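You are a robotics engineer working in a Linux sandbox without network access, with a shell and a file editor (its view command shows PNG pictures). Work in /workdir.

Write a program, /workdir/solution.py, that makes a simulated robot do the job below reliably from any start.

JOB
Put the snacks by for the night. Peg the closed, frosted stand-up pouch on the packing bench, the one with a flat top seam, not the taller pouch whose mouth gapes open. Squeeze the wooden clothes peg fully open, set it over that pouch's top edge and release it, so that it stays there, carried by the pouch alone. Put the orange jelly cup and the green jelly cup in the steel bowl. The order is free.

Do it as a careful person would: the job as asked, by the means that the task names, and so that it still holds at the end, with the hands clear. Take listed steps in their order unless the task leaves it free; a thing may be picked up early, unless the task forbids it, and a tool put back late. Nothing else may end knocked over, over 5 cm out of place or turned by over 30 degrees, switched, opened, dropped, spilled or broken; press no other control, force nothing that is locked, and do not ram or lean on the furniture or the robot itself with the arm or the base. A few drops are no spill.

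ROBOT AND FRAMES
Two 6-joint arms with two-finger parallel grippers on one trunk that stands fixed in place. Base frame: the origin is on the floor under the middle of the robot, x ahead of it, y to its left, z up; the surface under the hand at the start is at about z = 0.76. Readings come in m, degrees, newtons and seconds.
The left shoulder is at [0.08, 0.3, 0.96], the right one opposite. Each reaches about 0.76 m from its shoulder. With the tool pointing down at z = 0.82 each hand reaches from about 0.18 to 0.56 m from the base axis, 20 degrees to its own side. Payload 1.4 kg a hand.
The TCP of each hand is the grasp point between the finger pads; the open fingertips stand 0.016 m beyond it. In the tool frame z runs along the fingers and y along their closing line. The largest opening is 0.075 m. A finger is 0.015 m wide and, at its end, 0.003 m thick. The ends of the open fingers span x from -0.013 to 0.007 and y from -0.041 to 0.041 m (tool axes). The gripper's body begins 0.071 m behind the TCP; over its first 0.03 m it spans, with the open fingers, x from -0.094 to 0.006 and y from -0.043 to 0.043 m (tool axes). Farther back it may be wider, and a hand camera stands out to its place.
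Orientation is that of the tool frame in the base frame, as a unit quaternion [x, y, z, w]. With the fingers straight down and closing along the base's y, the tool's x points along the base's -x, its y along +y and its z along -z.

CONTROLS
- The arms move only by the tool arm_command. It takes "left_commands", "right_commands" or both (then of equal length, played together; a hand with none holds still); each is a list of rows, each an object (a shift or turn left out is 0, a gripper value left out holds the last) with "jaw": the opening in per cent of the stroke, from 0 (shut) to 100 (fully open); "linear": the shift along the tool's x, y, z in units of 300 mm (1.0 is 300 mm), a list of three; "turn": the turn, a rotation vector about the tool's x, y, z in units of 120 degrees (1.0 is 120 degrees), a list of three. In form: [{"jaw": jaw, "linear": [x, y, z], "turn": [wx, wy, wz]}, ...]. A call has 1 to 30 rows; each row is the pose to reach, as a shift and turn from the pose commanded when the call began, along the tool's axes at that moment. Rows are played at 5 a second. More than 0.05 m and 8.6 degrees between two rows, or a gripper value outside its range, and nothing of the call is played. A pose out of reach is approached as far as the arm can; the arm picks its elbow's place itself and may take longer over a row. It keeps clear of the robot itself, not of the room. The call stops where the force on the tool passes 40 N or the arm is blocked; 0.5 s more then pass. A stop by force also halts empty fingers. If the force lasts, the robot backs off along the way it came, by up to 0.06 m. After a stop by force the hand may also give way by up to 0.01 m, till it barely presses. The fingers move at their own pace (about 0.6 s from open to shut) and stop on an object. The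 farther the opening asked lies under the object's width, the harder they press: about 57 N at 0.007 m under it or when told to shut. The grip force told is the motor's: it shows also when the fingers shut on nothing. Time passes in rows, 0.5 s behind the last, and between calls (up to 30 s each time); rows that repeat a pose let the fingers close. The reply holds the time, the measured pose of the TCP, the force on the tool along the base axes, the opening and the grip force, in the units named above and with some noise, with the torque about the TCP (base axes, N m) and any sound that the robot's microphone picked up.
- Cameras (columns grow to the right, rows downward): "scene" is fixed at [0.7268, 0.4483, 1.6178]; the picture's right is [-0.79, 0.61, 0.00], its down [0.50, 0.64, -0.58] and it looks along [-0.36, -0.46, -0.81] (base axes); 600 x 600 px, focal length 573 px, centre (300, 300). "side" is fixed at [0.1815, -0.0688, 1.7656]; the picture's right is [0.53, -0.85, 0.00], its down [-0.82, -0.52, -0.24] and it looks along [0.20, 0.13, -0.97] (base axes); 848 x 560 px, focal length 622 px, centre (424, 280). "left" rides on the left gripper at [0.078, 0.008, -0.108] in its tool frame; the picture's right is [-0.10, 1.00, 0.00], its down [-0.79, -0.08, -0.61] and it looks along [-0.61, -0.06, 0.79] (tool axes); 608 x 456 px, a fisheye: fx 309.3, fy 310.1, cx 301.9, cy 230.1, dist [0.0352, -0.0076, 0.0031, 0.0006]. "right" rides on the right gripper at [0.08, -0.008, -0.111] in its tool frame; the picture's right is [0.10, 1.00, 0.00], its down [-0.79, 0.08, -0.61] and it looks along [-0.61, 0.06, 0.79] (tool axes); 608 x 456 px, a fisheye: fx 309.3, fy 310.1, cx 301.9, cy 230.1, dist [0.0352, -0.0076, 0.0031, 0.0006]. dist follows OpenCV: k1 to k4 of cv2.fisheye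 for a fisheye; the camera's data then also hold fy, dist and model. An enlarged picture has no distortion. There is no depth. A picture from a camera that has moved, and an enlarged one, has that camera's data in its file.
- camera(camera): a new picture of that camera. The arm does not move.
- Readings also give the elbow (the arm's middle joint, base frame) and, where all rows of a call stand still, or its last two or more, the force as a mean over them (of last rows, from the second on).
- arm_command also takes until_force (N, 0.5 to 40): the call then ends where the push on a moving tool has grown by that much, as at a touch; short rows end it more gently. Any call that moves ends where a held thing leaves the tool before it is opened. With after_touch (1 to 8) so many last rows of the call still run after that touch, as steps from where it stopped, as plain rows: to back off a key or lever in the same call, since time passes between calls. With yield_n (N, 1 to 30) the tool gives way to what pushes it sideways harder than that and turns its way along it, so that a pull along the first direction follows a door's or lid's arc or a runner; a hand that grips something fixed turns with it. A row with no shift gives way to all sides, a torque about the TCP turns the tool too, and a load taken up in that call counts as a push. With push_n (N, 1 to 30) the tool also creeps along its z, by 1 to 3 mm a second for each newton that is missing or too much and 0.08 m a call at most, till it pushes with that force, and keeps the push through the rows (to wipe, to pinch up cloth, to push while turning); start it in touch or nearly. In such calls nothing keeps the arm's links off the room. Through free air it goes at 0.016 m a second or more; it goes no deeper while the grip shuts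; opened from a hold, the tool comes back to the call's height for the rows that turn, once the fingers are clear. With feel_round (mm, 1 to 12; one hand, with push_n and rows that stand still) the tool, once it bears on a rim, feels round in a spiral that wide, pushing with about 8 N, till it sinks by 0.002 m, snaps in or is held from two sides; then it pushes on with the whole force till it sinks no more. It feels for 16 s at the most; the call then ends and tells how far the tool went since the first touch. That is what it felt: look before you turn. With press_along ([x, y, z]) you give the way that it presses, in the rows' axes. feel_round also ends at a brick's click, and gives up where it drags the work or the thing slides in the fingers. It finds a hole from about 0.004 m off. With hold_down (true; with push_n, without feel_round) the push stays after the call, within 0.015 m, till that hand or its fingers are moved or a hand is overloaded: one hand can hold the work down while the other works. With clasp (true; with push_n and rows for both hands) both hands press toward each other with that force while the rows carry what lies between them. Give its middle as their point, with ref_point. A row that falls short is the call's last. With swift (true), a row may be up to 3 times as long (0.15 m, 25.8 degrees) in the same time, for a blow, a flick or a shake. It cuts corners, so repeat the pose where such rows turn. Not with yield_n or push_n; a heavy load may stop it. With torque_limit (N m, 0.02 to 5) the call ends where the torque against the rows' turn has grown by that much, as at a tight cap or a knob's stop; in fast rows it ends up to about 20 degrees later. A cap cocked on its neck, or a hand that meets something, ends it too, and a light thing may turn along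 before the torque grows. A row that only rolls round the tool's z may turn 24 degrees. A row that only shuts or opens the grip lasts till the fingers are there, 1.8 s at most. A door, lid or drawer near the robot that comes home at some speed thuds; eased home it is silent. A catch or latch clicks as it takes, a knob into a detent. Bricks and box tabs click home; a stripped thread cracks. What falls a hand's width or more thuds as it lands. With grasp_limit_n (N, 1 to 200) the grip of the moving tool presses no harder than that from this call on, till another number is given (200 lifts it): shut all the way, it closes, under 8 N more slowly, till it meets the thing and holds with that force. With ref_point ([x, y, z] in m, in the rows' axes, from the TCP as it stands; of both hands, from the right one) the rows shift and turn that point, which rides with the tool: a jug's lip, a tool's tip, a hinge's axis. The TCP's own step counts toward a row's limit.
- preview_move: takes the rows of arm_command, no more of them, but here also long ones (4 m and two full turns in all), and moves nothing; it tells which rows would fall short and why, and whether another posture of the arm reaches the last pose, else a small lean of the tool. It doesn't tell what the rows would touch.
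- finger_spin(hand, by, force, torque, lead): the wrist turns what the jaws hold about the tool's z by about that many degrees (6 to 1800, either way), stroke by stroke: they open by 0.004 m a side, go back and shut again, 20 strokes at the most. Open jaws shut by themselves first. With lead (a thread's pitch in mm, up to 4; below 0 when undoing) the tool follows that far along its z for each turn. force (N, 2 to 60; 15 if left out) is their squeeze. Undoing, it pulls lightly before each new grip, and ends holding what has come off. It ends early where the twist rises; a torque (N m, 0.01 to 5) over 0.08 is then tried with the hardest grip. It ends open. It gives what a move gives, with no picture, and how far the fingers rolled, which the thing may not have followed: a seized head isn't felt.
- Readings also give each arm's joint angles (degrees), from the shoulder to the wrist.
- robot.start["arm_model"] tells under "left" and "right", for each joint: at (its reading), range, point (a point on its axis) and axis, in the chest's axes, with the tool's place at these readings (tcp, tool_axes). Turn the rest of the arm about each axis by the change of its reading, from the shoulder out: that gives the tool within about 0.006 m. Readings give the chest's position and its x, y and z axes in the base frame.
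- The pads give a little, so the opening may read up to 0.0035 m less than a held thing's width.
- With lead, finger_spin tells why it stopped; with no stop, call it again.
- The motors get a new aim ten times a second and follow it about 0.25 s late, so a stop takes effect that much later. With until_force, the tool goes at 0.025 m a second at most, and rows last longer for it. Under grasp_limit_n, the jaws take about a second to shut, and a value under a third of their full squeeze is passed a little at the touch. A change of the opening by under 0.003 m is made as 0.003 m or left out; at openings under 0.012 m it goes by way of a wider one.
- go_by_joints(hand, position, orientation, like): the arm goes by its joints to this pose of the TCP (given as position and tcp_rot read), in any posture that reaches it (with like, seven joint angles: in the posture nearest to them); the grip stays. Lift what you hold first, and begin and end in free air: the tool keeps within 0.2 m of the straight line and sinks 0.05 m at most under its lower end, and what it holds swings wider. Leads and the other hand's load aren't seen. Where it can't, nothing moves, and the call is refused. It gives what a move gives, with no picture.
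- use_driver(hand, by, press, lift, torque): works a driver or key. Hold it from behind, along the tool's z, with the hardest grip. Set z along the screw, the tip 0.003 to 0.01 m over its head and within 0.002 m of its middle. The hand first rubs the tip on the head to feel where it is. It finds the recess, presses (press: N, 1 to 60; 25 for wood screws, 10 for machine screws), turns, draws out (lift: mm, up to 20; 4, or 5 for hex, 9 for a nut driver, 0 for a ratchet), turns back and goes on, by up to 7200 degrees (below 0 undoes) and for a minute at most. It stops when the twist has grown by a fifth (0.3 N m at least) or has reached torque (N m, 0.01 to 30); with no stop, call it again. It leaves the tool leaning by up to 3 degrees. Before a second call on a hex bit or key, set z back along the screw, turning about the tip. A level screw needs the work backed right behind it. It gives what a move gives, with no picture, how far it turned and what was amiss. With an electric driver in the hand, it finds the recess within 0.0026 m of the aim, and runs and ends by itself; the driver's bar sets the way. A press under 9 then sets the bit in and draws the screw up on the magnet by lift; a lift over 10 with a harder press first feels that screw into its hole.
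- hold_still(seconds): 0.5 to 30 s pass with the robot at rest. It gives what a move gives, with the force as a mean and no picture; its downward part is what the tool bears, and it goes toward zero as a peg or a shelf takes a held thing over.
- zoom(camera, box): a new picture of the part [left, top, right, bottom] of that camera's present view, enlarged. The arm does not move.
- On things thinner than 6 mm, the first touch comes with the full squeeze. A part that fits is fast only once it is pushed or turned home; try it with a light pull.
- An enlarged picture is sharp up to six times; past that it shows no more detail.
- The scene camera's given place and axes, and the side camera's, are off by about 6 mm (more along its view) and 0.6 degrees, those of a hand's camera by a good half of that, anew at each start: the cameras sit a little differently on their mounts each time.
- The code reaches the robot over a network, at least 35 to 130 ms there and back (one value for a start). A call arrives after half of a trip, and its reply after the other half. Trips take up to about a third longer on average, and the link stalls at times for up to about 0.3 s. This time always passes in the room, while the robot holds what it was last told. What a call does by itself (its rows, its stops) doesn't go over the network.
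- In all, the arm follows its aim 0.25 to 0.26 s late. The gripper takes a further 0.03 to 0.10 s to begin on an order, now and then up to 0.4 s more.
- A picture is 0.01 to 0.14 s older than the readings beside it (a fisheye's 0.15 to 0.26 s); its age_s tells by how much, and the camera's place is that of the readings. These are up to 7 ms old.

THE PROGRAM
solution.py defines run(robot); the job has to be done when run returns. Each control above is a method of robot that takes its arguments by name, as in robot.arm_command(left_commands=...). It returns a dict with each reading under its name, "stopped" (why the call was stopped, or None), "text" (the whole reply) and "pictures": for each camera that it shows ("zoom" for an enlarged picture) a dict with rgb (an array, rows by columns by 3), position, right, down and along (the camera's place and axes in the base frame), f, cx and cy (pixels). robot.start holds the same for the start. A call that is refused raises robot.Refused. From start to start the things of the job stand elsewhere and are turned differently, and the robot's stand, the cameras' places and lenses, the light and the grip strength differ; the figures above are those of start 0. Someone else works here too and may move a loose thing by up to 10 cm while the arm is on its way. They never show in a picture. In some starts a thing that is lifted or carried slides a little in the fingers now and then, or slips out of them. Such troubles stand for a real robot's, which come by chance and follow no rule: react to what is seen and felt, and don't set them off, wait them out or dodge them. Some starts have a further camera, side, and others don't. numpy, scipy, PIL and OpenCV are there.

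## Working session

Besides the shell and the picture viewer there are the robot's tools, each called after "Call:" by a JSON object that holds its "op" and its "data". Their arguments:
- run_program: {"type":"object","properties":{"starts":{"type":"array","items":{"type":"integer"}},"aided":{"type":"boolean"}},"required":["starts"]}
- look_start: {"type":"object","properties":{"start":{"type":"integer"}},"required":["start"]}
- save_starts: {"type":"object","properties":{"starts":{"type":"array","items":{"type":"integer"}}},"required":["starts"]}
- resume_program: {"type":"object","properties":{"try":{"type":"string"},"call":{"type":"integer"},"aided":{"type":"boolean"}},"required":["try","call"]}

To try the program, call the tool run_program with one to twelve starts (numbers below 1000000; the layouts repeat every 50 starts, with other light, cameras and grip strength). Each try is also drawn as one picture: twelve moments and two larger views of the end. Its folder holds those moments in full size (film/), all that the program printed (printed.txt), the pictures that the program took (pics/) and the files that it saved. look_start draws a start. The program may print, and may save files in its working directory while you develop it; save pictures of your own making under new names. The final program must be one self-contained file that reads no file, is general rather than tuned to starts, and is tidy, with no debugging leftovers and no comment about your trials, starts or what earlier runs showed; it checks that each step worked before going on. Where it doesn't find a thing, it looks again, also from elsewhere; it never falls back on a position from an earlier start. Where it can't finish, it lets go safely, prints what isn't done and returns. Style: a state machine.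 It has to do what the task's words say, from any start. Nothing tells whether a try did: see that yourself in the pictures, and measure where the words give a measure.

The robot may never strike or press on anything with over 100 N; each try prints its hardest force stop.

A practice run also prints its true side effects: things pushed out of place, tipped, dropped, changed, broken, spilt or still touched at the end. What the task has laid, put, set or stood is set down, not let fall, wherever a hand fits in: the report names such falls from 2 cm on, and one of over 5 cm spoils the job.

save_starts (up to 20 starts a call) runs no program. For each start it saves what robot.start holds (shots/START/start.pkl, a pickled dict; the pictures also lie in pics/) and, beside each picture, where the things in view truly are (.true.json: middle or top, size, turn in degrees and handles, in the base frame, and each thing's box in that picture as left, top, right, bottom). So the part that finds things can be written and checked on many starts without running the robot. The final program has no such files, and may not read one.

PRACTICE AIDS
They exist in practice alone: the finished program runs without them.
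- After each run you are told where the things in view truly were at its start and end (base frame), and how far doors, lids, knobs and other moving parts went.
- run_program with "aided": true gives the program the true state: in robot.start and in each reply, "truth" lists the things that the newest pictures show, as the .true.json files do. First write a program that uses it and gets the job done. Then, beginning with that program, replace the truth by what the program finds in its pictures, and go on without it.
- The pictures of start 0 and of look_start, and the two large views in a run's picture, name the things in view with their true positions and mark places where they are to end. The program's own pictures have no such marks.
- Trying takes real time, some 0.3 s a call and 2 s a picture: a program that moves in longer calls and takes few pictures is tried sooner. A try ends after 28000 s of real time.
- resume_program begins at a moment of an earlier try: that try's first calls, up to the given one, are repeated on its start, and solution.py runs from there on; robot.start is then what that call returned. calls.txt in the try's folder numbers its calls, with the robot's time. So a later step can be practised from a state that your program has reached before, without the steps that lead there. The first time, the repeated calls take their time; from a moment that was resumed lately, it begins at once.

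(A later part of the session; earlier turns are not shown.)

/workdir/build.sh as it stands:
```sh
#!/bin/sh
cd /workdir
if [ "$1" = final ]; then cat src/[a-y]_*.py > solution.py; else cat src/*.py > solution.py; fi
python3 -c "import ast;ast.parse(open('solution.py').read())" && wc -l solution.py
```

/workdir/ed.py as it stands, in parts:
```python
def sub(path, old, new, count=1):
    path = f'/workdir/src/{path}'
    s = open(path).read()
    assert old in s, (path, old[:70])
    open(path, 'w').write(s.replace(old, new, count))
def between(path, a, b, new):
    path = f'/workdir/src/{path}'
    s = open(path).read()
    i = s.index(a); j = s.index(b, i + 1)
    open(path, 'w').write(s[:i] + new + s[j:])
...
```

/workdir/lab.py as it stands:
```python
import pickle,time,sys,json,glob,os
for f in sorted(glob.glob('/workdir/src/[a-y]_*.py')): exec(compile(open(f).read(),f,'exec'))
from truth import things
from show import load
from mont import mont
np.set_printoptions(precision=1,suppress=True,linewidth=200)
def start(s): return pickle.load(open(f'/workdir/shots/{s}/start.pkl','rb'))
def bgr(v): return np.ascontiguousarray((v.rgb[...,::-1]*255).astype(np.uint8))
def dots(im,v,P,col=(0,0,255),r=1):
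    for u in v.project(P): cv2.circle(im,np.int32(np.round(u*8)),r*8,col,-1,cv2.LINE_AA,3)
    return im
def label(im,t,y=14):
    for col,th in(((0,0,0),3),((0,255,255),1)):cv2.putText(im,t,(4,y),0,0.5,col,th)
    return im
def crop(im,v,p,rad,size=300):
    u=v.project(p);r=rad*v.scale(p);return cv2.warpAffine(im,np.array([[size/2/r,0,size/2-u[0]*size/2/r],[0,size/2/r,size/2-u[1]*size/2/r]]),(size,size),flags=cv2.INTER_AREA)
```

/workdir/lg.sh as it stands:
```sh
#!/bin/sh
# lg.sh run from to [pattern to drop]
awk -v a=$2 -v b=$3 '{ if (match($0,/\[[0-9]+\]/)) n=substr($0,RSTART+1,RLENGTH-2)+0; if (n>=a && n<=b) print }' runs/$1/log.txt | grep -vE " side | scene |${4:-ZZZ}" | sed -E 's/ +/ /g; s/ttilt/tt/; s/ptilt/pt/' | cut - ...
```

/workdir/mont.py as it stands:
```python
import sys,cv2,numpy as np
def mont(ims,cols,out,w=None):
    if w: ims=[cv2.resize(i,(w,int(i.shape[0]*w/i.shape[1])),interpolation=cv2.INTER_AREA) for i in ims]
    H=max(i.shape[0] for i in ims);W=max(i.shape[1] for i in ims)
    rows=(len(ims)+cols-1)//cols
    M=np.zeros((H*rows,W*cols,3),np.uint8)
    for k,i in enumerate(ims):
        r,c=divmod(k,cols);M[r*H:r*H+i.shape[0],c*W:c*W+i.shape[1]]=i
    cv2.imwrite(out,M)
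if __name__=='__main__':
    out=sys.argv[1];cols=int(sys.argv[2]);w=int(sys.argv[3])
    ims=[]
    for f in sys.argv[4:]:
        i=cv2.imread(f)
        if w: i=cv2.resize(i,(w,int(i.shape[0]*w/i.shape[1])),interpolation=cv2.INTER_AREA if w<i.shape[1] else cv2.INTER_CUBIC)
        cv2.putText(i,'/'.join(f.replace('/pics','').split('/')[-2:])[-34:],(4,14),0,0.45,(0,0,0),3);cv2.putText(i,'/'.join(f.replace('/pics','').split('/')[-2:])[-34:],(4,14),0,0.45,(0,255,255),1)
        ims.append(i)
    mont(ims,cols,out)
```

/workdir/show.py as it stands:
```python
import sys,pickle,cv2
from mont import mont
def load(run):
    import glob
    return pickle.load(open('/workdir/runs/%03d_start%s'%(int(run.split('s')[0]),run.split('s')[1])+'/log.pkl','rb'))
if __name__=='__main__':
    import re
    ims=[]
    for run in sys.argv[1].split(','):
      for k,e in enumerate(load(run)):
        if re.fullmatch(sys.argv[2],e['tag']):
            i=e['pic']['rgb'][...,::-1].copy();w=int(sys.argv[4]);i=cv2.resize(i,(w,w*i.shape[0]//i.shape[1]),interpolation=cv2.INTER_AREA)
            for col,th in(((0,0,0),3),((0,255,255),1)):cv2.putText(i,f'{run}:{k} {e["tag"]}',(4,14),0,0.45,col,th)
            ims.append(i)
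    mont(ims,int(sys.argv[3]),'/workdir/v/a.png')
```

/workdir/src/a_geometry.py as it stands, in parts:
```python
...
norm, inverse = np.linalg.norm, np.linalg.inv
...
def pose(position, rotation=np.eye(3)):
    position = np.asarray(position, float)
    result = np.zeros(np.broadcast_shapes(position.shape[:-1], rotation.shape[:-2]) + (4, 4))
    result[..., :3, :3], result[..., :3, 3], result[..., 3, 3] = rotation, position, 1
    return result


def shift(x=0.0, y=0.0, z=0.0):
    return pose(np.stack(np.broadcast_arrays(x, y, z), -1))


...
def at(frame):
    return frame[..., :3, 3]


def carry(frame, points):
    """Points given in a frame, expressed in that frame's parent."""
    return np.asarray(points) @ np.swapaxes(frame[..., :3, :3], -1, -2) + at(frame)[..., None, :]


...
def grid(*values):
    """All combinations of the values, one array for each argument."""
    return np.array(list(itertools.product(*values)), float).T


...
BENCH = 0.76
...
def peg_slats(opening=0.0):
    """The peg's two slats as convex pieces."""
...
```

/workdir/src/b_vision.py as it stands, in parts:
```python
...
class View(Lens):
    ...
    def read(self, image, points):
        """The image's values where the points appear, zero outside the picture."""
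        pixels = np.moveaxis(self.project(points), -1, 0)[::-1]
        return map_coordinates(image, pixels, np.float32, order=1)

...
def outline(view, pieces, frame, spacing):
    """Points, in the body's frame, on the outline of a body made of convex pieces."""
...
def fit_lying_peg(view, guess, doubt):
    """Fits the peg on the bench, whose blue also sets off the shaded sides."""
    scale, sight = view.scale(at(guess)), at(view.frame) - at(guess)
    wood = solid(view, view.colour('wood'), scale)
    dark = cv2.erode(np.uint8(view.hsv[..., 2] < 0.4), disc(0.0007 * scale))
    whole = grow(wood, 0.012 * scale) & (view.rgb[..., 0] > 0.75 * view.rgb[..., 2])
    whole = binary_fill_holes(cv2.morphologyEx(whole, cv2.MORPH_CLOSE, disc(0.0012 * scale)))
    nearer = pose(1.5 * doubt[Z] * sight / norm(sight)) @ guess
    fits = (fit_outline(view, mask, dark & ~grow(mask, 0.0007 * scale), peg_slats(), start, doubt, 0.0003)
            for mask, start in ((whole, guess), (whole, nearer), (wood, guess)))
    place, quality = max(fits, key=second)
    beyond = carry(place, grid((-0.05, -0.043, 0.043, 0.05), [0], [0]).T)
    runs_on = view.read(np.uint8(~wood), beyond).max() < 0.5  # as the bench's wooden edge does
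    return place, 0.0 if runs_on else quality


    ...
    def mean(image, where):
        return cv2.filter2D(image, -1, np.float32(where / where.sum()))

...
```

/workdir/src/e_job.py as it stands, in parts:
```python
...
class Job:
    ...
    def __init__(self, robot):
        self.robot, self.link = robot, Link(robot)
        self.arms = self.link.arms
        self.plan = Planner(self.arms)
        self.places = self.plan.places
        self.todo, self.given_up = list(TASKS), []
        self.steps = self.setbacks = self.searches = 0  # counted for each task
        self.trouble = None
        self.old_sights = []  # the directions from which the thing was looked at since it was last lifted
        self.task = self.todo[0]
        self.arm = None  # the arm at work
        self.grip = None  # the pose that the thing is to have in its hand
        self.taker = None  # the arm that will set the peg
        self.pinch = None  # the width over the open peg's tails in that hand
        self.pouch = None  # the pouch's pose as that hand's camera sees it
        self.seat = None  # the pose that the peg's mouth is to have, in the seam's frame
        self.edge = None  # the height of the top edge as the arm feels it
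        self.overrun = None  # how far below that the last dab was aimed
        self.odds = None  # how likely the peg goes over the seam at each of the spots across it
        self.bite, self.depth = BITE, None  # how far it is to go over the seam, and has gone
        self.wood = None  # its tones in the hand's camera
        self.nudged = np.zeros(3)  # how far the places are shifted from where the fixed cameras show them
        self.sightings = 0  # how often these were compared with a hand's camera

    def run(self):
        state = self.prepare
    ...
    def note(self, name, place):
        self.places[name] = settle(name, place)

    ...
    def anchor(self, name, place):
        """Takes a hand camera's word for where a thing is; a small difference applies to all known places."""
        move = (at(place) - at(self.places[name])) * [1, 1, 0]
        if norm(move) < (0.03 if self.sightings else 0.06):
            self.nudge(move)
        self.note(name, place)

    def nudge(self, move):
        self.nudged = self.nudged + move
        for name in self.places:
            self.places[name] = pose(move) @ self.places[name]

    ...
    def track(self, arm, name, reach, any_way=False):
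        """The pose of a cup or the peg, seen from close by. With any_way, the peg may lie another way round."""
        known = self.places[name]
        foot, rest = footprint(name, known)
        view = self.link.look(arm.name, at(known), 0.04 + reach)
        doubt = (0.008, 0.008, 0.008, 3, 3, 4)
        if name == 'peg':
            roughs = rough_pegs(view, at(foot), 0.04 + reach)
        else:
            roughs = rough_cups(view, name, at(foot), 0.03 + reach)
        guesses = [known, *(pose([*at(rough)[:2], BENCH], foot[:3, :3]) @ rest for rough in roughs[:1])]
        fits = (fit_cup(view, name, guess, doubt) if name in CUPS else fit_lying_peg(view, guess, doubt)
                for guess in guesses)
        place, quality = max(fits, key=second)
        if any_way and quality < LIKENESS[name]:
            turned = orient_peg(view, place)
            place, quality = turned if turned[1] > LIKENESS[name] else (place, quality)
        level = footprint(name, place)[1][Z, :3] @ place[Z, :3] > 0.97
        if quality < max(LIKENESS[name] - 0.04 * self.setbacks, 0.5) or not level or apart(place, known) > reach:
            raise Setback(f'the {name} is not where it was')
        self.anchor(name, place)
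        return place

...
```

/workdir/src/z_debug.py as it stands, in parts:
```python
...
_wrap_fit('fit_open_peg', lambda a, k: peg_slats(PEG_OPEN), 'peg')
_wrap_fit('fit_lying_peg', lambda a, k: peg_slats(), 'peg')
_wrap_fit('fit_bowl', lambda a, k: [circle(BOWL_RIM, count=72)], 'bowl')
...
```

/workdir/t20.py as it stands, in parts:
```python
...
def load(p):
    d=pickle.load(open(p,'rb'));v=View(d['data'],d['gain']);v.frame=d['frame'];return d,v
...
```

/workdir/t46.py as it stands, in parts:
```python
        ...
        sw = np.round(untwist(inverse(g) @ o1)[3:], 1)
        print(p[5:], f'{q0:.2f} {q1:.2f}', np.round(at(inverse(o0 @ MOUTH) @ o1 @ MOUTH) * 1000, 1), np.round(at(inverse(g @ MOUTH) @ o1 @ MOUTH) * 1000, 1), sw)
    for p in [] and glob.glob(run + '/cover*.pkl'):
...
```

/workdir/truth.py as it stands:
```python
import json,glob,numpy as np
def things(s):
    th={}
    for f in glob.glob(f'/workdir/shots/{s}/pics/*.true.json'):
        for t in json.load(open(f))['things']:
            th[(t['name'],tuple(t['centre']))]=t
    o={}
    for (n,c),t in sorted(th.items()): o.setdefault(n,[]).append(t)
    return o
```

```bash
cd /workdir && ./lg.sh 108_start226 89 282 "vantage|fork" 200 | head -120; ls runs/108_start226 | head -20
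```

```text
[89] t=112.0 INSPECT ['peg'] right
 [89] choose_taker left
 [95] #58 left peg q=0.86 at [566.6 -19.7 741.3] err [ 98.6 -9.7 -24.7] yaw 176.3 tt 0 intool [ 19.1 -22.3 243.3] up [-7.2 4. 56.7]
 [96] #59 left peg q=0.79 at [571.3 -19.9 739.7] err [103.3 -9.9 -26.3] yaw 178.5 tt 0 intool [ 18.5 -23.9 248. ] up [-6. 2.6 56.9]
 [96] #60 left peg q=0.80 at [573.9 -19.6 738.5] err [105.9 -9.6 -27.5] yaw -1.8 tt 0 intool [ 18. -24.4 250.8] up [ 6.2 0.5 57. ]
 [96] #61 left peg q=0.81 at [565.4 -20.9 743. ] err [ 97.4 -10.9 -23. ] yaw 176.9 tt 0 intool [ 19.2 -23.4 241.2] up [-6.8 56.4 -7.6]
 [96] #62 left peg q=0.86 at [567.7 -19.7 741.6] err [ 99.7 -9.7 -24.4] yaw -4.5 tt 0 intool [ 18.5 -23. 244.1] up [ 7.6 56.4 6.7]
[96] t=120.7 TAKE ['peg'] left
take: no hand can get at the peg
[96] t=120.7 RECOVER ['peg'] left
[97] t=129.9 CHOOSE ['peg'] left
[100] t=129.9 INSPECT ['peg'] left
 [100] choose_taker left
 [106] #69 left peg q=0.96 at [469.4 -36. 780.7] err [ 1.4 -26. 14.7] yaw -177.3 tt 0 intool [-22.5 -6.9 183.3] up [-2.3 0.1 57.3]
 [106] trim_cameras [-2.1 -7.7 0. ]
 [107] #70 left peg q=0.96 at [469.1 -36. 780.9] err [ 1.1 -26. 14.9] yaw -177.6 tt 0 intool [-22.4 -6.8 182.9] up [-2.6 0.2 57.2]
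 [107] #71 left peg q=1.00 at [469.2 -35.7 780.5] err [ 1.2 -25.7 14.5] yaw 1.8 tt 0 intool [-22.6 -6.6 183.4] up [ 3.3 -0.5 57.2]
 [107] #72 left peg q=0.92 at [471. -34.7 778.2] err [ 3. -24.7 12.2] yaw -178.4 tt 0 intool [-23.7 -6.6 186.2] up [-3.6 57.1 2.3]
 [107] #73 left peg q=0.93 at [470.7 -34.7 778.4] err [ 2.7 -24.7 12.4] yaw 1.1 tt 0 intool [-23.6 -6.5 185.9] up [ 4.3 57.1 -1.9]
[107] t=135.5 TAKE ['peg'] left
 [107] onto_bench left -1.01
 [107] onto_bench right -0.90
 [109] grip right (0.028,) -> 0.0281 F=0.1
 [111] #74 right peg q=0.97 at [466.9 -17.2 758.6] err [-1.1 -7.2 -7.4] yaw 2.2 tt 0 intool [26. 3.4 82.5] up [-0.1 -2. 57.3]
 [111] #75 right peg q=0.96 at [466.1 -17.3 760. ] err [-1.9 -7.3 -6. ] yaw 2.7 tt 0 intool [26.3 3.3 80.9] up [-1.4 -1.3 57.3]
 [112] line right left [-0.5 2.3 -1.9 -0.5 -0.3 -0.4] F=[-3.9, -3.3, 1.0] w=0.0281
 [113] #76 right peg q=0.97 at [467.5 -16.2 760.6] err [-0.5 -6.2 -5.4] yaw 2.5 tt 0 intool [ 7.5 1.6 64.5] up [-0.6 -1.6 57.3]
 [113] #77 right peg q=0.97 at [467.5 -16.2 760.6] err [-0.5 -6.2 -5.4] yaw 2.4 tt 0 intool [ 7.5 1.6 64.5] up [-0.6 -1.6 57.3]
 [114] line right left [-0.3 1.9 -0.6 -0.1 0.2 -0. ] F=[-4.4, -2.4, 0.1] w=0.0281
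[114] t=155.2 CLOSE_IN ['peg'] right
 [115] #78 right peg q=0.98 at [469.4 -16.4 761.1] err [ 1.4 -6.4 -4.9] yaw 2.2 tt 0 intool [ 6.9 0.5 37.4] up [-0.4 -1.4 57.3]
 [115] #79 right peg q=0.98 at [469.4 -16.4 761.1] err [ 1.4 -6.4 -4.9] yaw 2.2 tt 0 intool [ 6.9 0.5 37.4] up [-0.4 -1.4 57.3]
 [116] line right left [-0.5 -0.6 0.8 0.2 0.1 0.4] F=[-4.4, -2.9, 1.6] w=0.0281
 [117] #80 right peg q=0.97 at [470. -15.8 760.8] err [ 2. -5.8 -5.2] yaw 2.1 tt 0 intool [ 8.1 -2.4 19.3] up [ 0.1 -1.5 57.3]
 [117] #81 right peg q=0.97 at [470. -15.8 760.8] err [ 2. -5.8 -5.2] yaw 2.1 tt 0 intool [ 8.1 -2.4 19.3] up [ 0.1 -1.5 57.3]
[117] t=157.4 LIFT ['peg'] right
 [118] grip right (0, 200) -> 0.0 F=42.1 z=764.8
lift: the peg is not in the right hand
[118] t=159.6 RECOVER ['peg'] right
 [119] grip right (0.044,) -> 0.0446 F=0.0
 [120] line right left [-3.2 5.5 -5.6 -1.1 -0.3 0.2] F=[0.7, 0.9, -2.3] w=0.0446
[121] t=167.0 CHOOSE ['peg'] right
[124] t=167.0 INSPECT ['peg'] right
 [124] choose_taker left
 [130] #88 right peg q=0.92 at [474.8 0.4 752.4] err [ -2.2 1.4 -13.6] yaw -175.2 tt 0 intool [ 30.9 10.3 234.2] up [ 2.4 2.8 57.2]
 [130] trim_cameras [-2.8 -2.2 0. ]
 [131] #89 right peg q=0.92 at [474.9 0.5 752.3] err [ -2.1 1.5 -13.7] yaw -175.0 tt 0 intool [ 30.9 10.3 234.3] up [ 2.6 3.4 57.1]
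 [131] #90 right peg q=0.99 at [474.6 -0. 752.8] err [ -2.4 1. -13.2] yaw 3.7 tt 0 intool [ 31. 10.4 233.6] up [-1.5 -1.1 57.3]
 [131] #91 right peg q=0.89 at [474.6 0.5 752.5] err [ -2.4 1.5 -13.5] yaw -174.6 tt 0 intool [ 30.9 10.6 234.1] up [ 3.1 57.2 2.3]
 [131] #92 right peg q=0.88 at [474.2 -1.1 753.9] err [ -2.8 -0.1 -12.1] yaw 4.8 tt 0 intool [ 31.3 10.5 232.1] up [-2.5 57.2 -0.9]
[131] t=172.3 TAKE ['peg'] right
 [131] onto_bench left -1.22
 [131] onto_bench right -2.43
 [133] grip left (0.028,) -> 0.0278 F=0.0
 [135] #93 left peg q=0.96 at [468.3 -12.8 786.6] err [ -8.7 -11.8 20.6] yaw 2.3 tt 0 intool [ 4.5 -9.6 53.6] up [-3.6 5.5 56.9]
 [135] #94 left peg q=1.00 at [474.3 -16.1 778.2] err [ -2.7 -15.1 12.2] yaw 1.5 tt 0 intool [ 0.3 -10.6 63.5] up [ 1.5 -1.8 57.3]
 [136] line left left [-1.1 -3.7 -2.9 0.3 -0.6 -0.2] F=[-7.0, 8.8, -0.9] w=0.0278
 [137] #95 left peg q=0.94 at [467.1 -15.2 780.8] err [ -9.9 -14.2 14.8] yaw 1.4 tt 0 intool [ 11.9 -10.1 60.2] up [-0.6 0.3 57.3]
 [137] #96 left peg q=1.00 at [475.3 -21.2 775.5] err [ -1.7 -20.2 9.5] yaw 0.9 tt 0 intool [ 3.4 -10.8 67.8] up [ 3.1 -1.9 57.2]
 [138] line left left [ 0.8 -0.5 -2.2 -0. 0.2 0. ] F=[2.0, -2.4, 0.5] w=0.0278
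[138] t=193.4 CLOSE_IN ['peg'] left
 [139] #97 left peg q=1.00 at [474.1 -17.3 776.6] err [ -2.9 -16.3 10.6] yaw 1.6 tt 0 intool [12.2 -1. 34.4] up [ 1.7 -0.3 57.3]
 [139] #98 left peg q=1.00 at [474.2 -17.4 776.6] err [ -2.8 -16.4 10.6] yaw 1.5 tt 0 intool [12.1 -1. 34.5] up [ 1.7 -0.4 57.3]
 [140] line left left [ 1.3 1.2 4.3 -0.1 0.2 -0.2] F=[-0.9, 2.0, 1.6] w=0.0278
 [141] #99 left peg q=1.00 at [472. -15.2 776.9] err [ -5. -14.2 10.9] yaw 1.6 tt 0 intool [12.8 -0.9 21.3] up [ 1.6 0.8 57.3]
 [141] #100 left peg q=1.00 at [473.9 -16.3 775. ] err [ -3.1 -15.3 9. ] yaw 1.5 tt 0 intool [11.2 -1. 23.7] up [ 2.3 -0.4 57.3]
 [142] line left left [-5. 1. -5.1 -0.2 -1. 0.3] F=[3.7, -3.9, -1.0] w=0.0278
 [143] #101 left peg q=1.00 at [473.6 -15.5 776.7] err [ -3.4 -14.5 10.7] yaw 1.6 tt 0 intool [ 2. -0.3 13.8] up [ 2.3 0.4 57.3]
 [143] #102 left peg q=0.99 at [473.8 -15.7 776.4] err [ -3.2 -14.7 10.4] yaw 1.5 tt 0 intool [ 1.8 -0.3 14.1] up [ 2.5 0.2 57.2]
 [144] line left left [-0.7 -0.7 -2.1 -0.1 -0. -0.3] F=[0.3, -0.8, -1.4] w=0.0278
 [145] #103 left peg q=1.00 at [472.5 -14.5 778.1] err [ -4.5 -13.5 12.1] yaw 1.5 tt 0 intool [ 8.7 -2.4 14.2] up [ 2. 0.8 57.3]
 [145] #104 left peg q=0.89 at [487.8 -25.8 770. ] err [ 10.8 -24.8 4. ] yaw 2.2 tt 0 intool [-7.5 -3.3 27. ] up [-5.1 -3.6 57. ]
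 [146] line left left [ 0.3 0.6 0.9 0.3 -0.1 0. ] F=[6.0, -5.2, -0.1] w=0.0278
 [147] #105 left peg q=0.94 at [467. -13.3 775.3] err [-10. -12.3 9.3] yaw 1.4 tt 0 intool [14.1 -4.8 19.7] up [ 0.1 -0.9 57.3]
 [147] #106 left peg q=0.99 at [472.7 -18.2 776.7] err [ -4.3 -17.2 10.7] yaw 1.2 tt 0 intool [ 6.5 -4.6 20.2] up [ 2.6 -0.4 57.2]
 [148] line left left [ 3.6 -1.8 5. 0.1 0.6 0.2] F=[-8.0, 7.3, 0.2] w=0.0278
 [149] #107 left peg q=1.00 at [471.2 -17.5 774.3] err [ -5.8 -16.5 8.3] yaw 1.0 tt 0 intool [14.2 -5.3 24.8] up [ 1.8 -0.3 57.3]
 [149] #108 left peg q=1.00 at [471.8 -18. 773.6] err [ -5.2 -17. 7.6] yaw 1.0 tt 0 intool [13.7 -5.4 25.6] up [ 1.9 -0.7 57.3]
close_in: the fingers do not get to the peg
[149] t=204.7 RECOVER ['peg'] left
 [150] line left left [-1.3 1.1 -4.4 -0. -0.3 -0.1] F=[0.6, 0.9, -2.2] w=0.0278
[151] t=212.8 CHOOSE ['peg'] left
[154] t=212.8 INSPECT ['peg'] left
 [154] choose_taker left
 [160] #115 left peg q=0.89 at [473. -23. 772.1] err [ -4. -22. 6.1] yaw -178.7 tt 0 intool [ -8.2 -3.7 130.4] up [-4.6 2. 57.1]
 [160] trim_cameras [-3.5 -3.6 0. ]
 [161] #116 left peg q=0.89 at [473.5 -22.8 771.8] err [ -3.5 -21.8 5.8] yaw -179.1 tt 0 intool [ -8.4 -3.6 130.9] up [-4.9 2.2 57. ]
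 [161] #117 left peg q=0.99 at [473.4 -22.8 771.9] err [ -3.6 -21.8 5.9] yaw 1.1 tt 0 intool [ -8.3 -3.5 130.8] up [ 4.8 -2.1 57.1]
 [161] #118 left peg q=0.84 at [465.5 -24.1 776.5] err [-11.5 -23.1 10.5] yaw -174.8 tt 0 intool [ -4.9 -2.9 122.2] up [-1.4 57. -5.9]
 [161] #119 left peg q=0.86 at [469.4 -23.6 774.3] err [ -7.6 -22.6 8.3] yaw 4.5 tt 0 intool [ -6.7 -3.3 126.3] up [ 2. 57.2 1.8]
[161] t=219.7 TAKE ['peg'] left
 [161] onto_bench left -1.07
 [161] onto_bench right -3.33
 [162] grip left (0.028,) -> 0.0278 F=0.0
 [164] #120 left peg q=0.99 at [474.7 -18.3 777.3] err [ -2.3 -17.3 11.3] yaw 1.9 tt 0 intool [13.4 5.5 64.1] up [ 1.6 -1.4 57.3]
 [164] #121 left peg q=0.99 at [474.1 -18.1 778.1] err [ -2.9 -17.1 12.1] yaw 2.0 tt 0 intool [13.7 5.5 63.1] up [ 1.1 -0.9 57.3]
 [165] #122 left peg q=1.00 at [473. -17.6 779.1] err [ -4. -16.6 13.1] yaw 1.9 tt 0 intool [14.5 5.4 61.8] up [ 1.1 0.3 57.3]
 [165] #123 left peg q=1.00 at [475.6 -18.8 775.9] err [ -1.4 -17.8 9.9] yaw 1.6 tt 0 intool [12.8 5.3 65.7] up [ 2.7 -1.3 57.2]
 [166] line left left [-1.3 0. -0.7 0.1 -0.1 -0. ] F=[-4.0, 2.6, -0.6] w=0.0278
[166] t=234.6 CLOSE_IN ['peg'] left
 [167] #124 left peg q=1.00 at [473.3 -16.4 777.4] err [ -3.7 -15.4 11.4] yaw 1.6 tt 0 intool [ 8.4 -1.6 39. ] up [ 1.9 0.2 57.3]
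 [167] #125 left peg q=0.99 at [475.3 -17.6 775.1] err [ -1.7 -16.6 9.1] yaw 1.4 tt 0 intool [ 6.8 -1.8 41.8] up [ 3. -1.1 57.2]
 [168] line left left [-0.4 -1.5 1.6 0.4 -0.3 0.3] F=[-6.3, 5.6, -0.1] w=0.0278
 [169] #126 left peg q=1.00 at [472.5 -15.3 776.4] err [ -4.5 -14.3 10.4] yaw 1.5 tt 0 intool [ 9.6 -3.7 20.3] up [ 2. 0.5 57.3]
 [169] #127 left peg q=0.99 at [474. -16.2 774.9] err [ -3. -15.2 8.9] yaw 1.4 tt 0 intool [ 8.3 -3.9 22.2] up [ 2.5 -0.4 57.2]
 [170] line left left [-1.6 0.3 -4.9 -0.3 -0.2 -0. ] F=[4.2, -4.5, -0.9] w=0.0278
 [171] #128 left peg q=1.00 at [473.9 -15.8 776.5] err [ -3.1 -14.8 10.5] yaw 1.5 tt 0 intool [ 5.5 -1.2 13.5] up [ 2.5 -0. 57.2]
 [171] #129 left peg q=0.89 at [482.6 -22.4 773.3] err [ 5.6 -21.4 7.3] yaw 2.1 tt 0 intool [-4.3 -1.5 19.5] up [-3.6 -1.4 57.2]
 [172] line left left [-0.1 0.9 1.8 0. 0. -0. ] F=[-1.8, 1.7, -0.9] w=0.0278
 [173] #130 left peg q=0.94 at [468.2 -13.8 774.5] err [ -8.8 -12.8 8.5] yaw 1.5 tt 0 intool [14. -3.9 19.9] up [-1. -1.2 57.3]
 [173] #131 left peg q=0.90 at [457.7 -6.1 780.3] err [-19.3 -5.1 14.3] yaw 1.6 tt 0 intool [25.1 -3.2 10.9] up [-2.1 2.1 57.2]
 [174] line left left [-1.7 0.3 -3.1 0.1 -0.2 0.3] F=[6.6, -4.4, -0.6] w=0.0278
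 [175] #132 left peg q=0.94 at [466.5 -12.4 778.1] err [-10.5 -11.4 12.1] yaw 1.7 tt 0 intool [ 9. -1.4 10.5] up [-0.6 1.2 57.3]
 [175] #133 left peg q=0.93 at [458. -5.5 779.3] err [-19. -4.5 13.3] yaw 1.7 tt 0 intool [19.2 -1.2 6.5] up [-1.6 2. 57.2]
 [176] line left left [ 2.2 -1. 0.1 -0. 0.3 0.1] F=[6.1, -4.4, -1.2] w=0.0278
 [177] #134 left peg q=0.93 at [463. -10.2 778.3] err [-14. -9.2 12.3] yaw 1.4 tt 0 intool [15.5 -3.3 16.2] up [-0.2 0.8 57.3]
 [177] #135 left peg q=0.93 at [461.2 -8.7 778. ] err [-15.8 -7.7 12. ] yaw 1.4 tt 0 intool [17.8 -3.3 15.9] up [-0.4 0.6 57.3]
 [178] line left left [-1.7 -0.9 -1.2 0.2 -0.4 -0.3] F=[3.5, -4.1, -1.3] w=0.0278
 [179] #136 left peg q=0.93 at [462.4 -9.7 777.6] err [-14.6 -8.7 11.6] yaw 1.4 tt 0 intool [ 8.2 -3.2 17.1] up [ 0.2 0.4 57.3]
 [179] #137 left peg q=0.93 at [463.8 -11. 778.8] err [-13.2 -10. 12.8] yaw 1.4 tt 0 intool [ 6.1 -3. 16.4] up [-0.1 1. 57.3]
calls.txt
cover365.jpg
cover365.pkl
film
film.png
fit001.pkl
fit001_right_bowl_0.99.jpg
fit006_scene_peg_0.69.jpg
fit011_scene_peg_0.69.jpg
fit012.pkl
fit012_right_green_0.89.jpg
fit013.pkl
fit013_right_green_0.98.jpg
fit014.pkl
fit014_right_green_0.98.jpg
fit015.pkl
fit015_right_green_0.98.jpg
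fit016.pkl
fit016_right_green_0.98.jpg
fit017.pkl
```

```bash
cd /workdir && d=runs/108_start226; python3 mont.py v/m.jpg 3 460 $d/fit058*.jpg $d/fit069*.jpg $d/fit080*.jpg $d/fit101*.jpg $d/fit104*.jpg $d/fit105*.jpg
```

```text
(no output)
```

View /workdir/v/m.jpg

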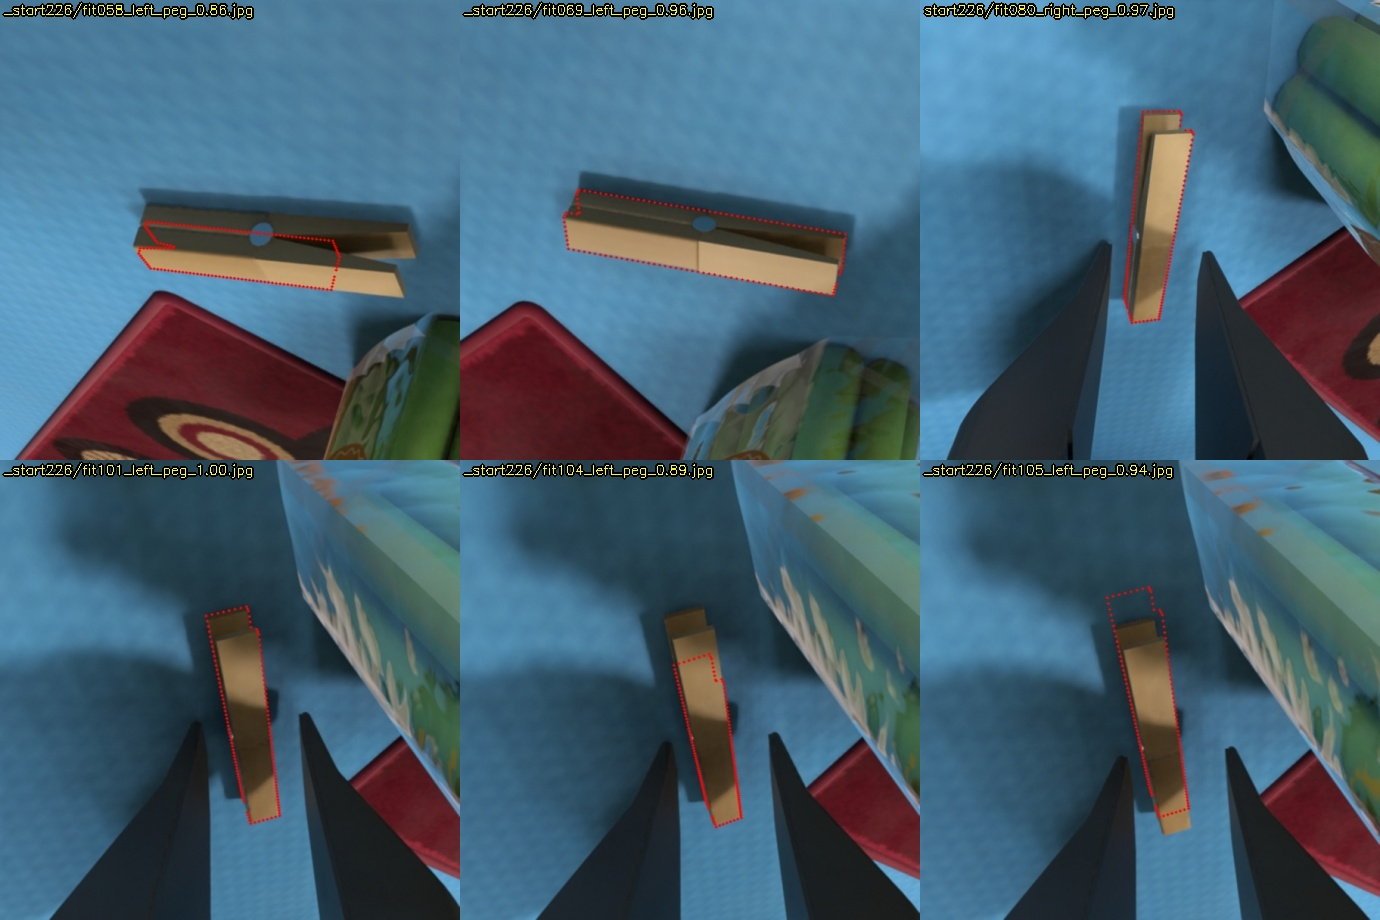

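```bash
cd /workdir && cat ed.py && cat t20.py && cat > p1.py <<'EOF'
from ed import *
sub(B, "nearer = pose(1.5 * doubt[Z] * sight / norm(sight)) @ guess", "nearer = pose(1.5 * doubt[Z] * sight / sight[Z]) @ guess")
sub(E, """        self.sightings = 0  # how often these were compared with a hand's camera
""", """        self.sightings = 0  # how often these were compared with a hand's camera
        self.rise = 0.0  # how much too high that camera has last shown a thing
""")
sub(E, """            self.nudge(move)
        self.note(name, place)
""", """            self.nudge(move)
        self.note(name, place)
        self.rise = at(place)[Z] - at(self.places[name])[Z]
""")
sub(E, """        guesses = [known, *(pose([*at(rough)[:2], BENCH], foot[:3, :3]) @ rest for rough in roughs[:1])]
""", """        guesses = [shift(z=self.rise) @ known, known]
        guesses += [pose([*at(rough)[:2], BENCH], foot[:3, :3]) @ rest for rough in roughs[:1]]
""")
EOF
python3 p1.py && ./build.sh
```

```text
def sub(path, old, new, count=1):
    path = f'/workdir/src/{path}'
    s = open(path).read()
    assert old in s, (path, old[:70])
    open(path, 'w').write(s.replace(old, new, count))
def between(path, a, b, new):
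    path = f'/workdir/src/{path}'
    s = open(path).read()
    i = s.index(a); j = s.index(b, i + 1)
    open(path, 'w').write(s[:i] + new + s[j:])
A, B, C, D, E, G = 'a_geometry.py', 'b_vision.py', 'c_arm.py', 'd_plan.py', 'e_job.py', 'z_debug.py'
from lab import *
import pickle,sys
def load(p):
    d=pickle.load(open(p,'rb'));v=View(d['data'],d['gain']);v.frame=d['frame'];return d,v
if __name__=='__main__':
  ims=[]
  for p in sys.argv[1:]:
    d,v=load(p);g=d['a'][0]
    w,h=wood_masks(v,v.scale(at(g)))
    im=(v.rgb[...,::-1]*255).astype(np.uint8).copy()
    c=cv2.findContours(np.uint8(w),cv2.RETR_LIST,cv2.CHAIN_APPROX_NONE)[0];cv2.drawContours(im,c,-1,(0,255,0),1)
    for u in v.project(carry(g,outline(v,peg_slats(),g,.002))):cv2.circle(im,np.int32(u),1,(0,0,255),-1)
    ims.append(cv2.resize(im,(600,600)))
    for s in (-.12,-.06,0,.06,.12):
        o,q=fit_peg(v,pose(s*(at(g)-at(v.frame)))@g,*d['a'][1:]);print(s,round(q,2),at(o)*1000)
  cv2.imwrite('v/m.png',np.hstack(ims))
1901 solution.py
```

```bash
cd /workdir && cat > t75.py <<'EOF'
from t20 import *
import glob,re
n=0
for p in sorted(glob.glob('runs/10[0-9]_*/fit*_peg_*.jpg')):
    if '_left_' not in p and '_right_' not in p: continue
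    k=re.sub(r'_(left|right)_peg.*','.pkl',p)
    try: d=pickle.load(open(k,'rb'))
    except Exception: continue
    if d['f']!='fit_lying_peg' or d['a'][1][2]!=0.012: continue
    d,v=load(k);n+=1
    o,q=fit_lying_peg(v,*d['a']);o0,q0=d['out']
    t=d['truth'][0]['centre'] if d['truth'] else [0,0,0]
    if norm(at(o)-at(o0))>.004 or abs(q-q0)>.05 or norm(at(o)-t)>0.04: print(k,f'{q0:.2f}',(at(o0)-t)*1000,'->',f'{q:.2f}',(at(o)-t)*1000)
print(n)
EOF
cat lab.py | head -20; timeout 550 python3 t75.py
```

```text
import pickle,time,sys,json,glob,os
for f in sorted(glob.glob('/workdir/src/[a-y]_*.py')): exec(compile(open(f).read(),f,'exec'))
from truth import things
from show import load
from mont import mont
np.set_printoptions(precision=1,suppress=True,linewidth=200)
def start(s): return pickle.load(open(f'/workdir/shots/{s}/start.pkl','rb'))
def bgr(v): return np.ascontiguousarray((v.rgb[...,::-1]*255).astype(np.uint8))
def dots(im,v,P,col=(0,0,255),r=1):
    for u in v.project(P): cv2.circle(im,np.int32(np.round(u*8)),r*8,col,-1,cv2.LINE_AA,3)
    return im
def label(im,t,y=14):
    for col,th in(((0,0,0),3),((0,255,255),1)):cv2.putText(im,t,(4,y),0,0.5,col,th)
    return im
def crop(im,v,p,rad,size=300):
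    u=v.project(p);r=rad*v.scale(p);return cv2.warpAffine(im,np.array([[size/2/r,0,size/2-u[0]*size/2/r],[0,size/2/r,size/2-u[1]*size/2/r]]),(size,size),flags=cv2.INTER_AREA)
runs/100_start207/fit021.pkl 0.28 [-62.7 -75.1  39.5] -> 0.27 [-64.4 -69.6  35.3]
runs/105_start207/fit052.pkl 0.78 [-1.1  3.6 -9.5] -> 0.93 [-1.1  4.1 -9.9]
runs/105_start207/fit071.pkl 0.85 [ -0.7   4.6 -10.4] -> 0.94 [ -0.7   4.6 -10.4]
runs/105_start207/fit086.pkl 0.68 [-104.9  -62.5   21.4] -> 0.00 [-106.1  -72.5   32.4]
runs/105_start207/fit284.pkl 0.87 [-83.6 -86.3   1.4] -> 0.00 [-83.6 -86.7   1.5]
runs/105_start207/fit293.pkl 0.88 [-84.3 -84.4  -2.5] -> 0.00 [-84.1 -85.9  -0.1]
runs/105_start207/fit302.pkl 0.90 [-83.7 -81.    1.6] -> 0.00 [-83.8 -81.    1.5]
runs/105_start207/fit311.pkl 0.23 [-85.9  81.1  -4.3] -> 0.67 [-88.2  72.2 -12.9]
runs/105_start207/fit312.pkl 0.77 [-82.7  -7.9  32. ] -> 0.90 [-85.4  -2.2  -0.3]
runs/105_start207/fit321.pkl 0.91 [-84.2 -78.2   0.1] -> 0.00 [-84.2 -79.2   0.5]
runs/105_start207/fit330.pkl 0.90 [-84.3 -66.2   0.7] -> 0.00 [-84.2 -66.4   0.8]
runs/105_start207/fit339.pkl 0.78 [-79.9 -69.7  54.1] -> 0.89 [-84.8 -33.9  -0.9]
runs/105_start207/fit354.pkl 0.90 [-84.  -77.9  -2.3] -> 0.00 [-83.8 -79.7   0.4]
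runs/105_start207/fit363.pkl 0.89 [-84.1 -77.4  -0.2] -> 0.00 [-84.  -78.2   0.5]
runs/105_start207/fit372.pkl 0.89 [-83.6 -71.3   2.9] -> 0.00 [-83.8 -70.7   1.4]
runs/108_start226/fit058.pkl 0.86 [ 98.6  -9.7 -21.7] -> 0.86 [ 98.6  -9.7 -21.7]
110
```

```bash
cd /workdir && cat > t76.py <<'EOF'
from lab import *
import t20
ims=[]
for k in ['108_start226/fit058','105_start207/fit311','105_start207/fit312','105_start207/fit339']:
    d,v=t20.load(f'runs/{k}.pkl');g=d['a'][0]
    s=at(v.frame)-at(g);print(k,at(g)*1000,s*1000,d['truth'] and d['truth'][0]['centre'])
    o,q=fit_lying_peg(v,*d['a'])
    im=bgr(v);dots(im,v,carry(g,outline(v,peg_slats(),g,.002)),(0,255,0));dots(im,v,carry(o,outline(v,peg_slats(),o,.002)))
    ims.append(cv2.resize(im,(450,450)))
    if '226' in k:
      for h in (-.01,0,.01,.02,.03):
        o,q=fit_lying_peg(v,pose(h*s/s[2])@g,*d['a'][1:]);print(h,round(q,2),at(o)*1000)
cv2.imwrite('v/m.jpg',np.hstack(ims))
EOF
python3 t76.py
```

```text
108_start226/fit058 [517.6 -26.9 766. ] [-271.2  -55.   125.8] [0.468, -0.01, 0.763]
-0.01 0.86 [568.5 -19.3 740.4]
0 0.86 [566.6 -19.7 741.3]
0.01 0.83 [462.8 -33.2 784.2]
0.02 0.83 [462.8 -33.2 784.1]
0.03 0.91 [462.8 -33.4 784. ]
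105_start207/fit311 [264.2  76.2 766. ] [  32.7 -322.8  199.4] [0.359, -0.005, 0.765]
105_start207/fit312 [272.2  -9.8 766. ] [  24.7 -236.8  199.4] [0.359, -0.005, 0.765]
105_start207/fit339 [274.4 -42.  766. ] [  23.2 -206.3  200.4] [0.359, -0.005, 0.765]
```

View /workdir/v/m.jpg

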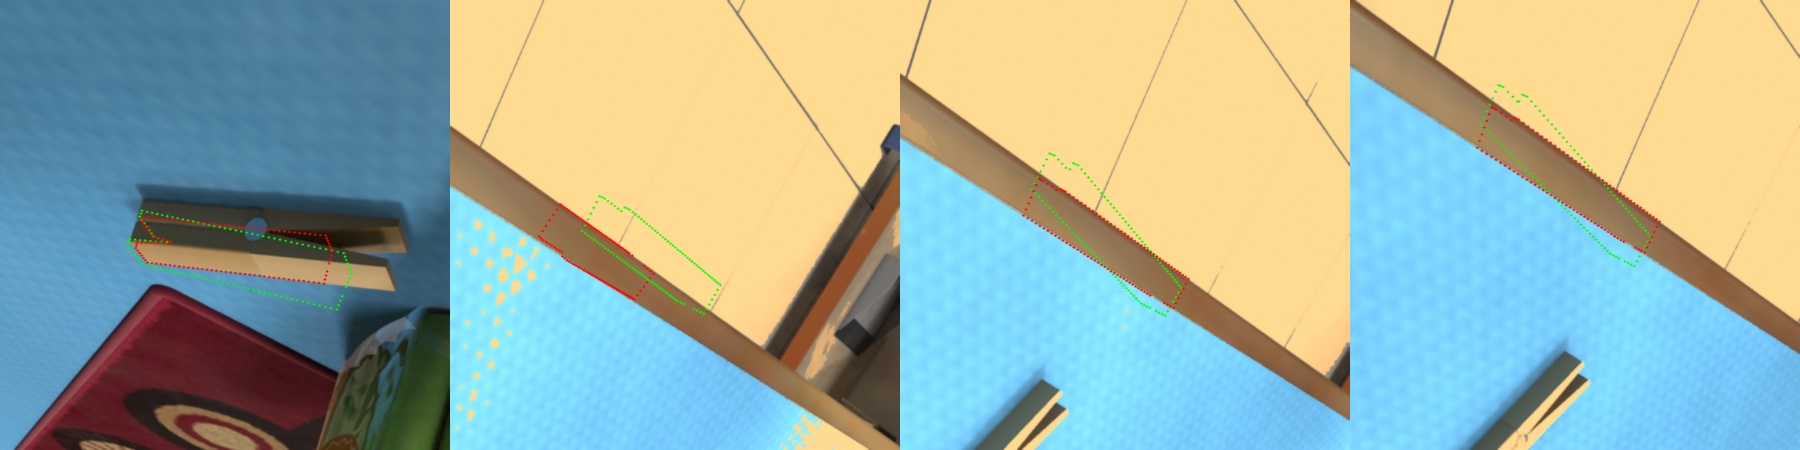

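```bash
cd /workdir && cat > p1.py <<'EOF'
from ed import *
between(B, "    place, quality = max(fits, key=second)\n    beyond = carry", "def near_face", '''
    def runs_on(place):  # beyond the ends, as the bench's wooden edge does
        return view.read(np.uint8(whole), carry(place, grid((-0.051, -0.043, 0.043, 0.051), [0], [0]).T)).mean()

    place, quality = max(fits, key=lambda fit: fit[1] - 0.15 * runs_on(fit[0]))
    return place, quality * (runs_on(place) < 0.9)


''')
EOF
python3 p1.py && ./build.sh && cat > t75.py <<'EOF'
from lab import *
import t20,re
n=0
for p in sorted(glob.glob('runs/10[5-9]_*/fit*_peg_*.jpg'))[int(sys.argv[1])::2]:
    if '_left_' not in p and '_right_' not in p: continue
    k=re.sub(r'_(left|right)_peg.*','.pkl',p)
    try: d=pickle.load(open(k,'rb'))
    except Exception: continue
    if d['f']!='fit_lying_peg' or d['a'][1][2]!=0.012 and int(k[-7:-4])%3: continue
    d,v=t20.load(k);n+=1
    o,q=fit_lying_peg(v,*d['a']);o0,q0=d['out']
    t=d['truth'][0]['centre'] if d['truth'] else [0,0,0]
    if norm(at(o)-at(o0))>.004 or abs(q-q0)>.05 or norm(at(o)-t)>0.04 and q>0.5: print(k[5:],f'{q0:.2f}',(at(o0)-t)*1000,'->',f'{q:.2f}',(at(o)-t)*1000)
print(n)
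EOF
export OMP_NUM_THREADS=1; (timeout 550 python3 t75.py 0 > o1.txt & timeout 550 python3 t75.py 1 > o2.txt; wait); sort o1.txt o2.txt | grep -v -- "-> 0.00 \[ *-\(8\|10\)"
```

```text
1903 solution.py
105_start207/fit052.pkl 0.78 [-1.1  3.6 -9.5] -> 0.93 [-1.1  4.1 -9.9]
105_start207/fit057.pkl 0.67 [20.5 -3.6  1.8] -> 0.65 [  3.8 -10.6   6.3]
105_start207/fit063.pkl 0.66 [13.5 -0.3  9. ] -> 0.00 [10.  -0.2 10.6]
105_start207/fit071.pkl 0.85 [ -0.7   4.6 -10.4] -> 0.94 [ -0.7   4.6 -10.4]
105_start207/fit072.pkl 0.67 [ 12.4   0.6 -14.4] -> 0.99 [3.7 0.4 8. ]
105_start207/fit075.pkl 0.98 [ 6.8  1.1 -2.5] -> 0.99 [ 1.9 -0.2  9.2]
105_start207/fit096.pkl 0.80 [ 18.3   5.4 -49.1] -> 0.80 [ 18.3   5.4 -49.1]
105_start207/fit105.pkl 0.81 [-0.7  3.1  9. ] -> 0.97 [-0.1  3.5  7.2]
105_start207/fit111.pkl 0.91 [-0.1  2.6  7. ] -> 0.97 [-0.1  2.6  7.1]
105_start207/fit162.pkl 0.90 [1.  2.1 7. ] -> 0.97 [1.1 2.1 7.3]
105_start207/fit234.pkl 0.85 [1.7 1.  6.6] -> 0.97 [1.9 1.  6. ]
105_start207/fit237.pkl 0.87 [0.8 1.8 6.5] -> 0.97 [0.9 1.8 6.5]
105_start207/fit284.pkl 0.87 [-83.6 -86.3   1.4] -> 0.87 [-83.6 -86.7   1.5]
105_start207/fit293.pkl 0.88 [-84.3 -84.4  -2.5] -> 0.79 [-79.2 -79.5  -6.4]
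105_start207/fit342.pkl 0.79 [-78.5 -78.7   9.6] -> 0.81 [-68.6 -60.4   2.8]
105_start207/fit345.pkl 0.84 [ -78.2 -103.5   10.1] -> 0.70 [ -67.  -108.1   47.7]
105_start207/fit381.pkl 0.68 [-84.9 -40.7 -19.1] -> 0.53 [-72.2 -54.1 -18.4]
105_start207/fit396.pkl 0.88 [0.9 1.9 7.7] -> 0.98 [1.  1.9 6.7]
105_start363/fit069.pkl 0.78 [ 13.  -57.6 -42. ] -> 0.78 [ 13.  -57.6 -42. ]
106_start214/fit063.pkl 1.00 [-2.9  0.8  6.3] -> 0.98 [-1.1  3.7  1.8]
107_start219/fit090.pkl 1.00 [  2.1 -20.1   5.9] -> 0.96 [ 15.8 -19.   -1.5]
107_start220/fit102.pkl 0.99 [ 1.2 -2.3  7.4] -> 0.99 [-1.  -3.8  3.1]
107_start221/fit066.pkl 0.90 [11.1  2.7  2.4] -> 0.87 [-3.  -4.7 12.6]
108_start223/fit096.pkl 0.98 [-2.   2.1  9.8] -> 0.98 [-0.4 -0.2  6.1]
108_start223/fit237.pkl 1.00 [ 4.1 -6.1 -0.7] -> 1.00 [ 1.8 -1.2  2.2]
108_start223/fit249.pkl 0.88 [-2.1 15.8  3.4] -> 0.88 [-3.2 11.   7.2]
108_start226/fit058.pkl 0.86 [ 98.6  -9.7 -21.7] -> 0.83 [ -5.1 -23.2  21.1]
108_start226/fit060.pkl 0.80 [105.9  -9.6 -24.5] -> 0.80 [105.9  -9.6 -24.5]
108_start226/fit105.pkl 0.94 [-10.  -12.3  12.3] -> 0.94 [-14.8  -9.   16.7]
108_start226/fit132.pkl 0.94 [-10.5 -11.4  15.1] -> 1.00 [ -5.7 -15.2  14.8]
108_start226/fit138.pkl 0.93 [-20.   -5.   16.6] -> 0.92 [-23.6  -2.2  17. ]
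108_start226/fit198.pkl 1.00 [ -4.  -17.7  12.5] -> 1.00 [ -6.8 -15.7  15. ]
108_start226/fit219.pkl 1.00 [ -2.8 -15.4  12.6] -> 1.00 [ -5.9 -13.2  15.1]
181
187
```

```bash
cd /workdir && cat > p1.py <<'EOF'
from ed import *
sub(B, "view.read(np.uint8(whole), carry(place, grid((-0.051, -0.043, 0.043, 0.051), [0], [0]).T)).mean()", "view.read(np.uint8(wood), carry(place, grid((-0.05, -0.043, 0.043, 0.05), [0], [0]).T)).mean()")
EOF
python3 p1.py && ./build.sh; export OMP_NUM_THREADS=1; (timeout 550 python3 t75.py 0 > o1.txt & timeout 550 python3 t75.py 1 > o2.txt; wait); sort o1.txt o2.txt | grep -v -- "-> 0.00 \[ *-\(8\|10\)" | grep -E "start207/fit(063|2[5-9]|3)|226|363|219|221"
```

```text
1903 solution.py
105_start207/fit284.pkl 0.87 [-83.6 -86.3   1.4] -> 0.79 [-79.3 -68.7 -10.2]
105_start207/fit293.pkl 0.88 [-84.3 -84.4  -2.5] -> 0.79 [-81.5 -60.1 -34.5]
105_start207/fit311.pkl 0.23 [-85.9  81.1  -4.3] -> 0.67 [-88.2  72.2 -12.9]
105_start207/fit312.pkl 0.77 [-82.7  -7.9  32. ] -> 0.90 [-85.4  -2.2  -0.3]
105_start207/fit339.pkl 0.78 [-79.9 -69.7  54.1] -> 0.89 [-84.8 -33.9  -0.9]
105_start207/fit342.pkl 0.79 [-78.5 -78.7   9.6] -> 0.81 [-68.6 -60.4   2.8]
105_start207/fit345.pkl 0.84 [ -78.2 -103.5   10.1] -> 0.70 [ -67.  -108.1   47.7]
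105_start207/fit363.pkl 0.89 [-84.1 -77.4  -0.2] -> 0.79 [-81.3 -50.9 -27.6]
105_start207/fit372.pkl 0.89 [-83.6 -71.3   2.9] -> 0.79 [-80.9 -38.2 -24.3]
105_start207/fit381.pkl 0.68 [-84.9 -40.7 -19.1] -> 0.68 [-84.9 -40.7 -19.1]
105_start207/fit396.pkl 0.88 [0.9 1.9 7.7] -> 0.98 [1.  1.9 6.7]
105_start363/fit069.pkl 0.78 [ 13.  -57.6 -42. ] -> 0.78 [ 13.  -57.6 -42. ]
107_start219/fit090.pkl 1.00 [  2.1 -20.1   5.9] -> 0.96 [ 15.8 -19.   -1.5]
107_start221/fit066.pkl 0.90 [11.1  2.7  2.4] -> 0.87 [-3.  -4.7 12.6]
108_start226/fit058.pkl 0.86 [ 98.6  -9.7 -21.7] -> 0.83 [ -5.1 -23.2  21.1]
108_start226/fit060.pkl 0.80 [105.9  -9.6 -24.5] -> 0.80 [105.9  -9.6 -24.5]
108_start226/fit105.pkl 0.94 [-10.  -12.3  12.3] -> 0.94 [-14.8  -9.   16.7]
108_start226/fit132.pkl 0.94 [-10.5 -11.4  15.1] -> 1.00 [ -5.7 -15.2  14.8]
108_start226/fit138.pkl 0.93 [-20.   -5.   16.6] -> 0.92 [-23.6  -2.2  17. ]
108_start226/fit198.pkl 1.00 [ -4.  -17.7  12.5] -> 1.00 [ -6.8 -15.7  15. ]
108_start226/fit219.pkl 1.00 [ -2.8 -15.4  12.6] -> 1.00 [ -5.9 -13.2  15.1]
```

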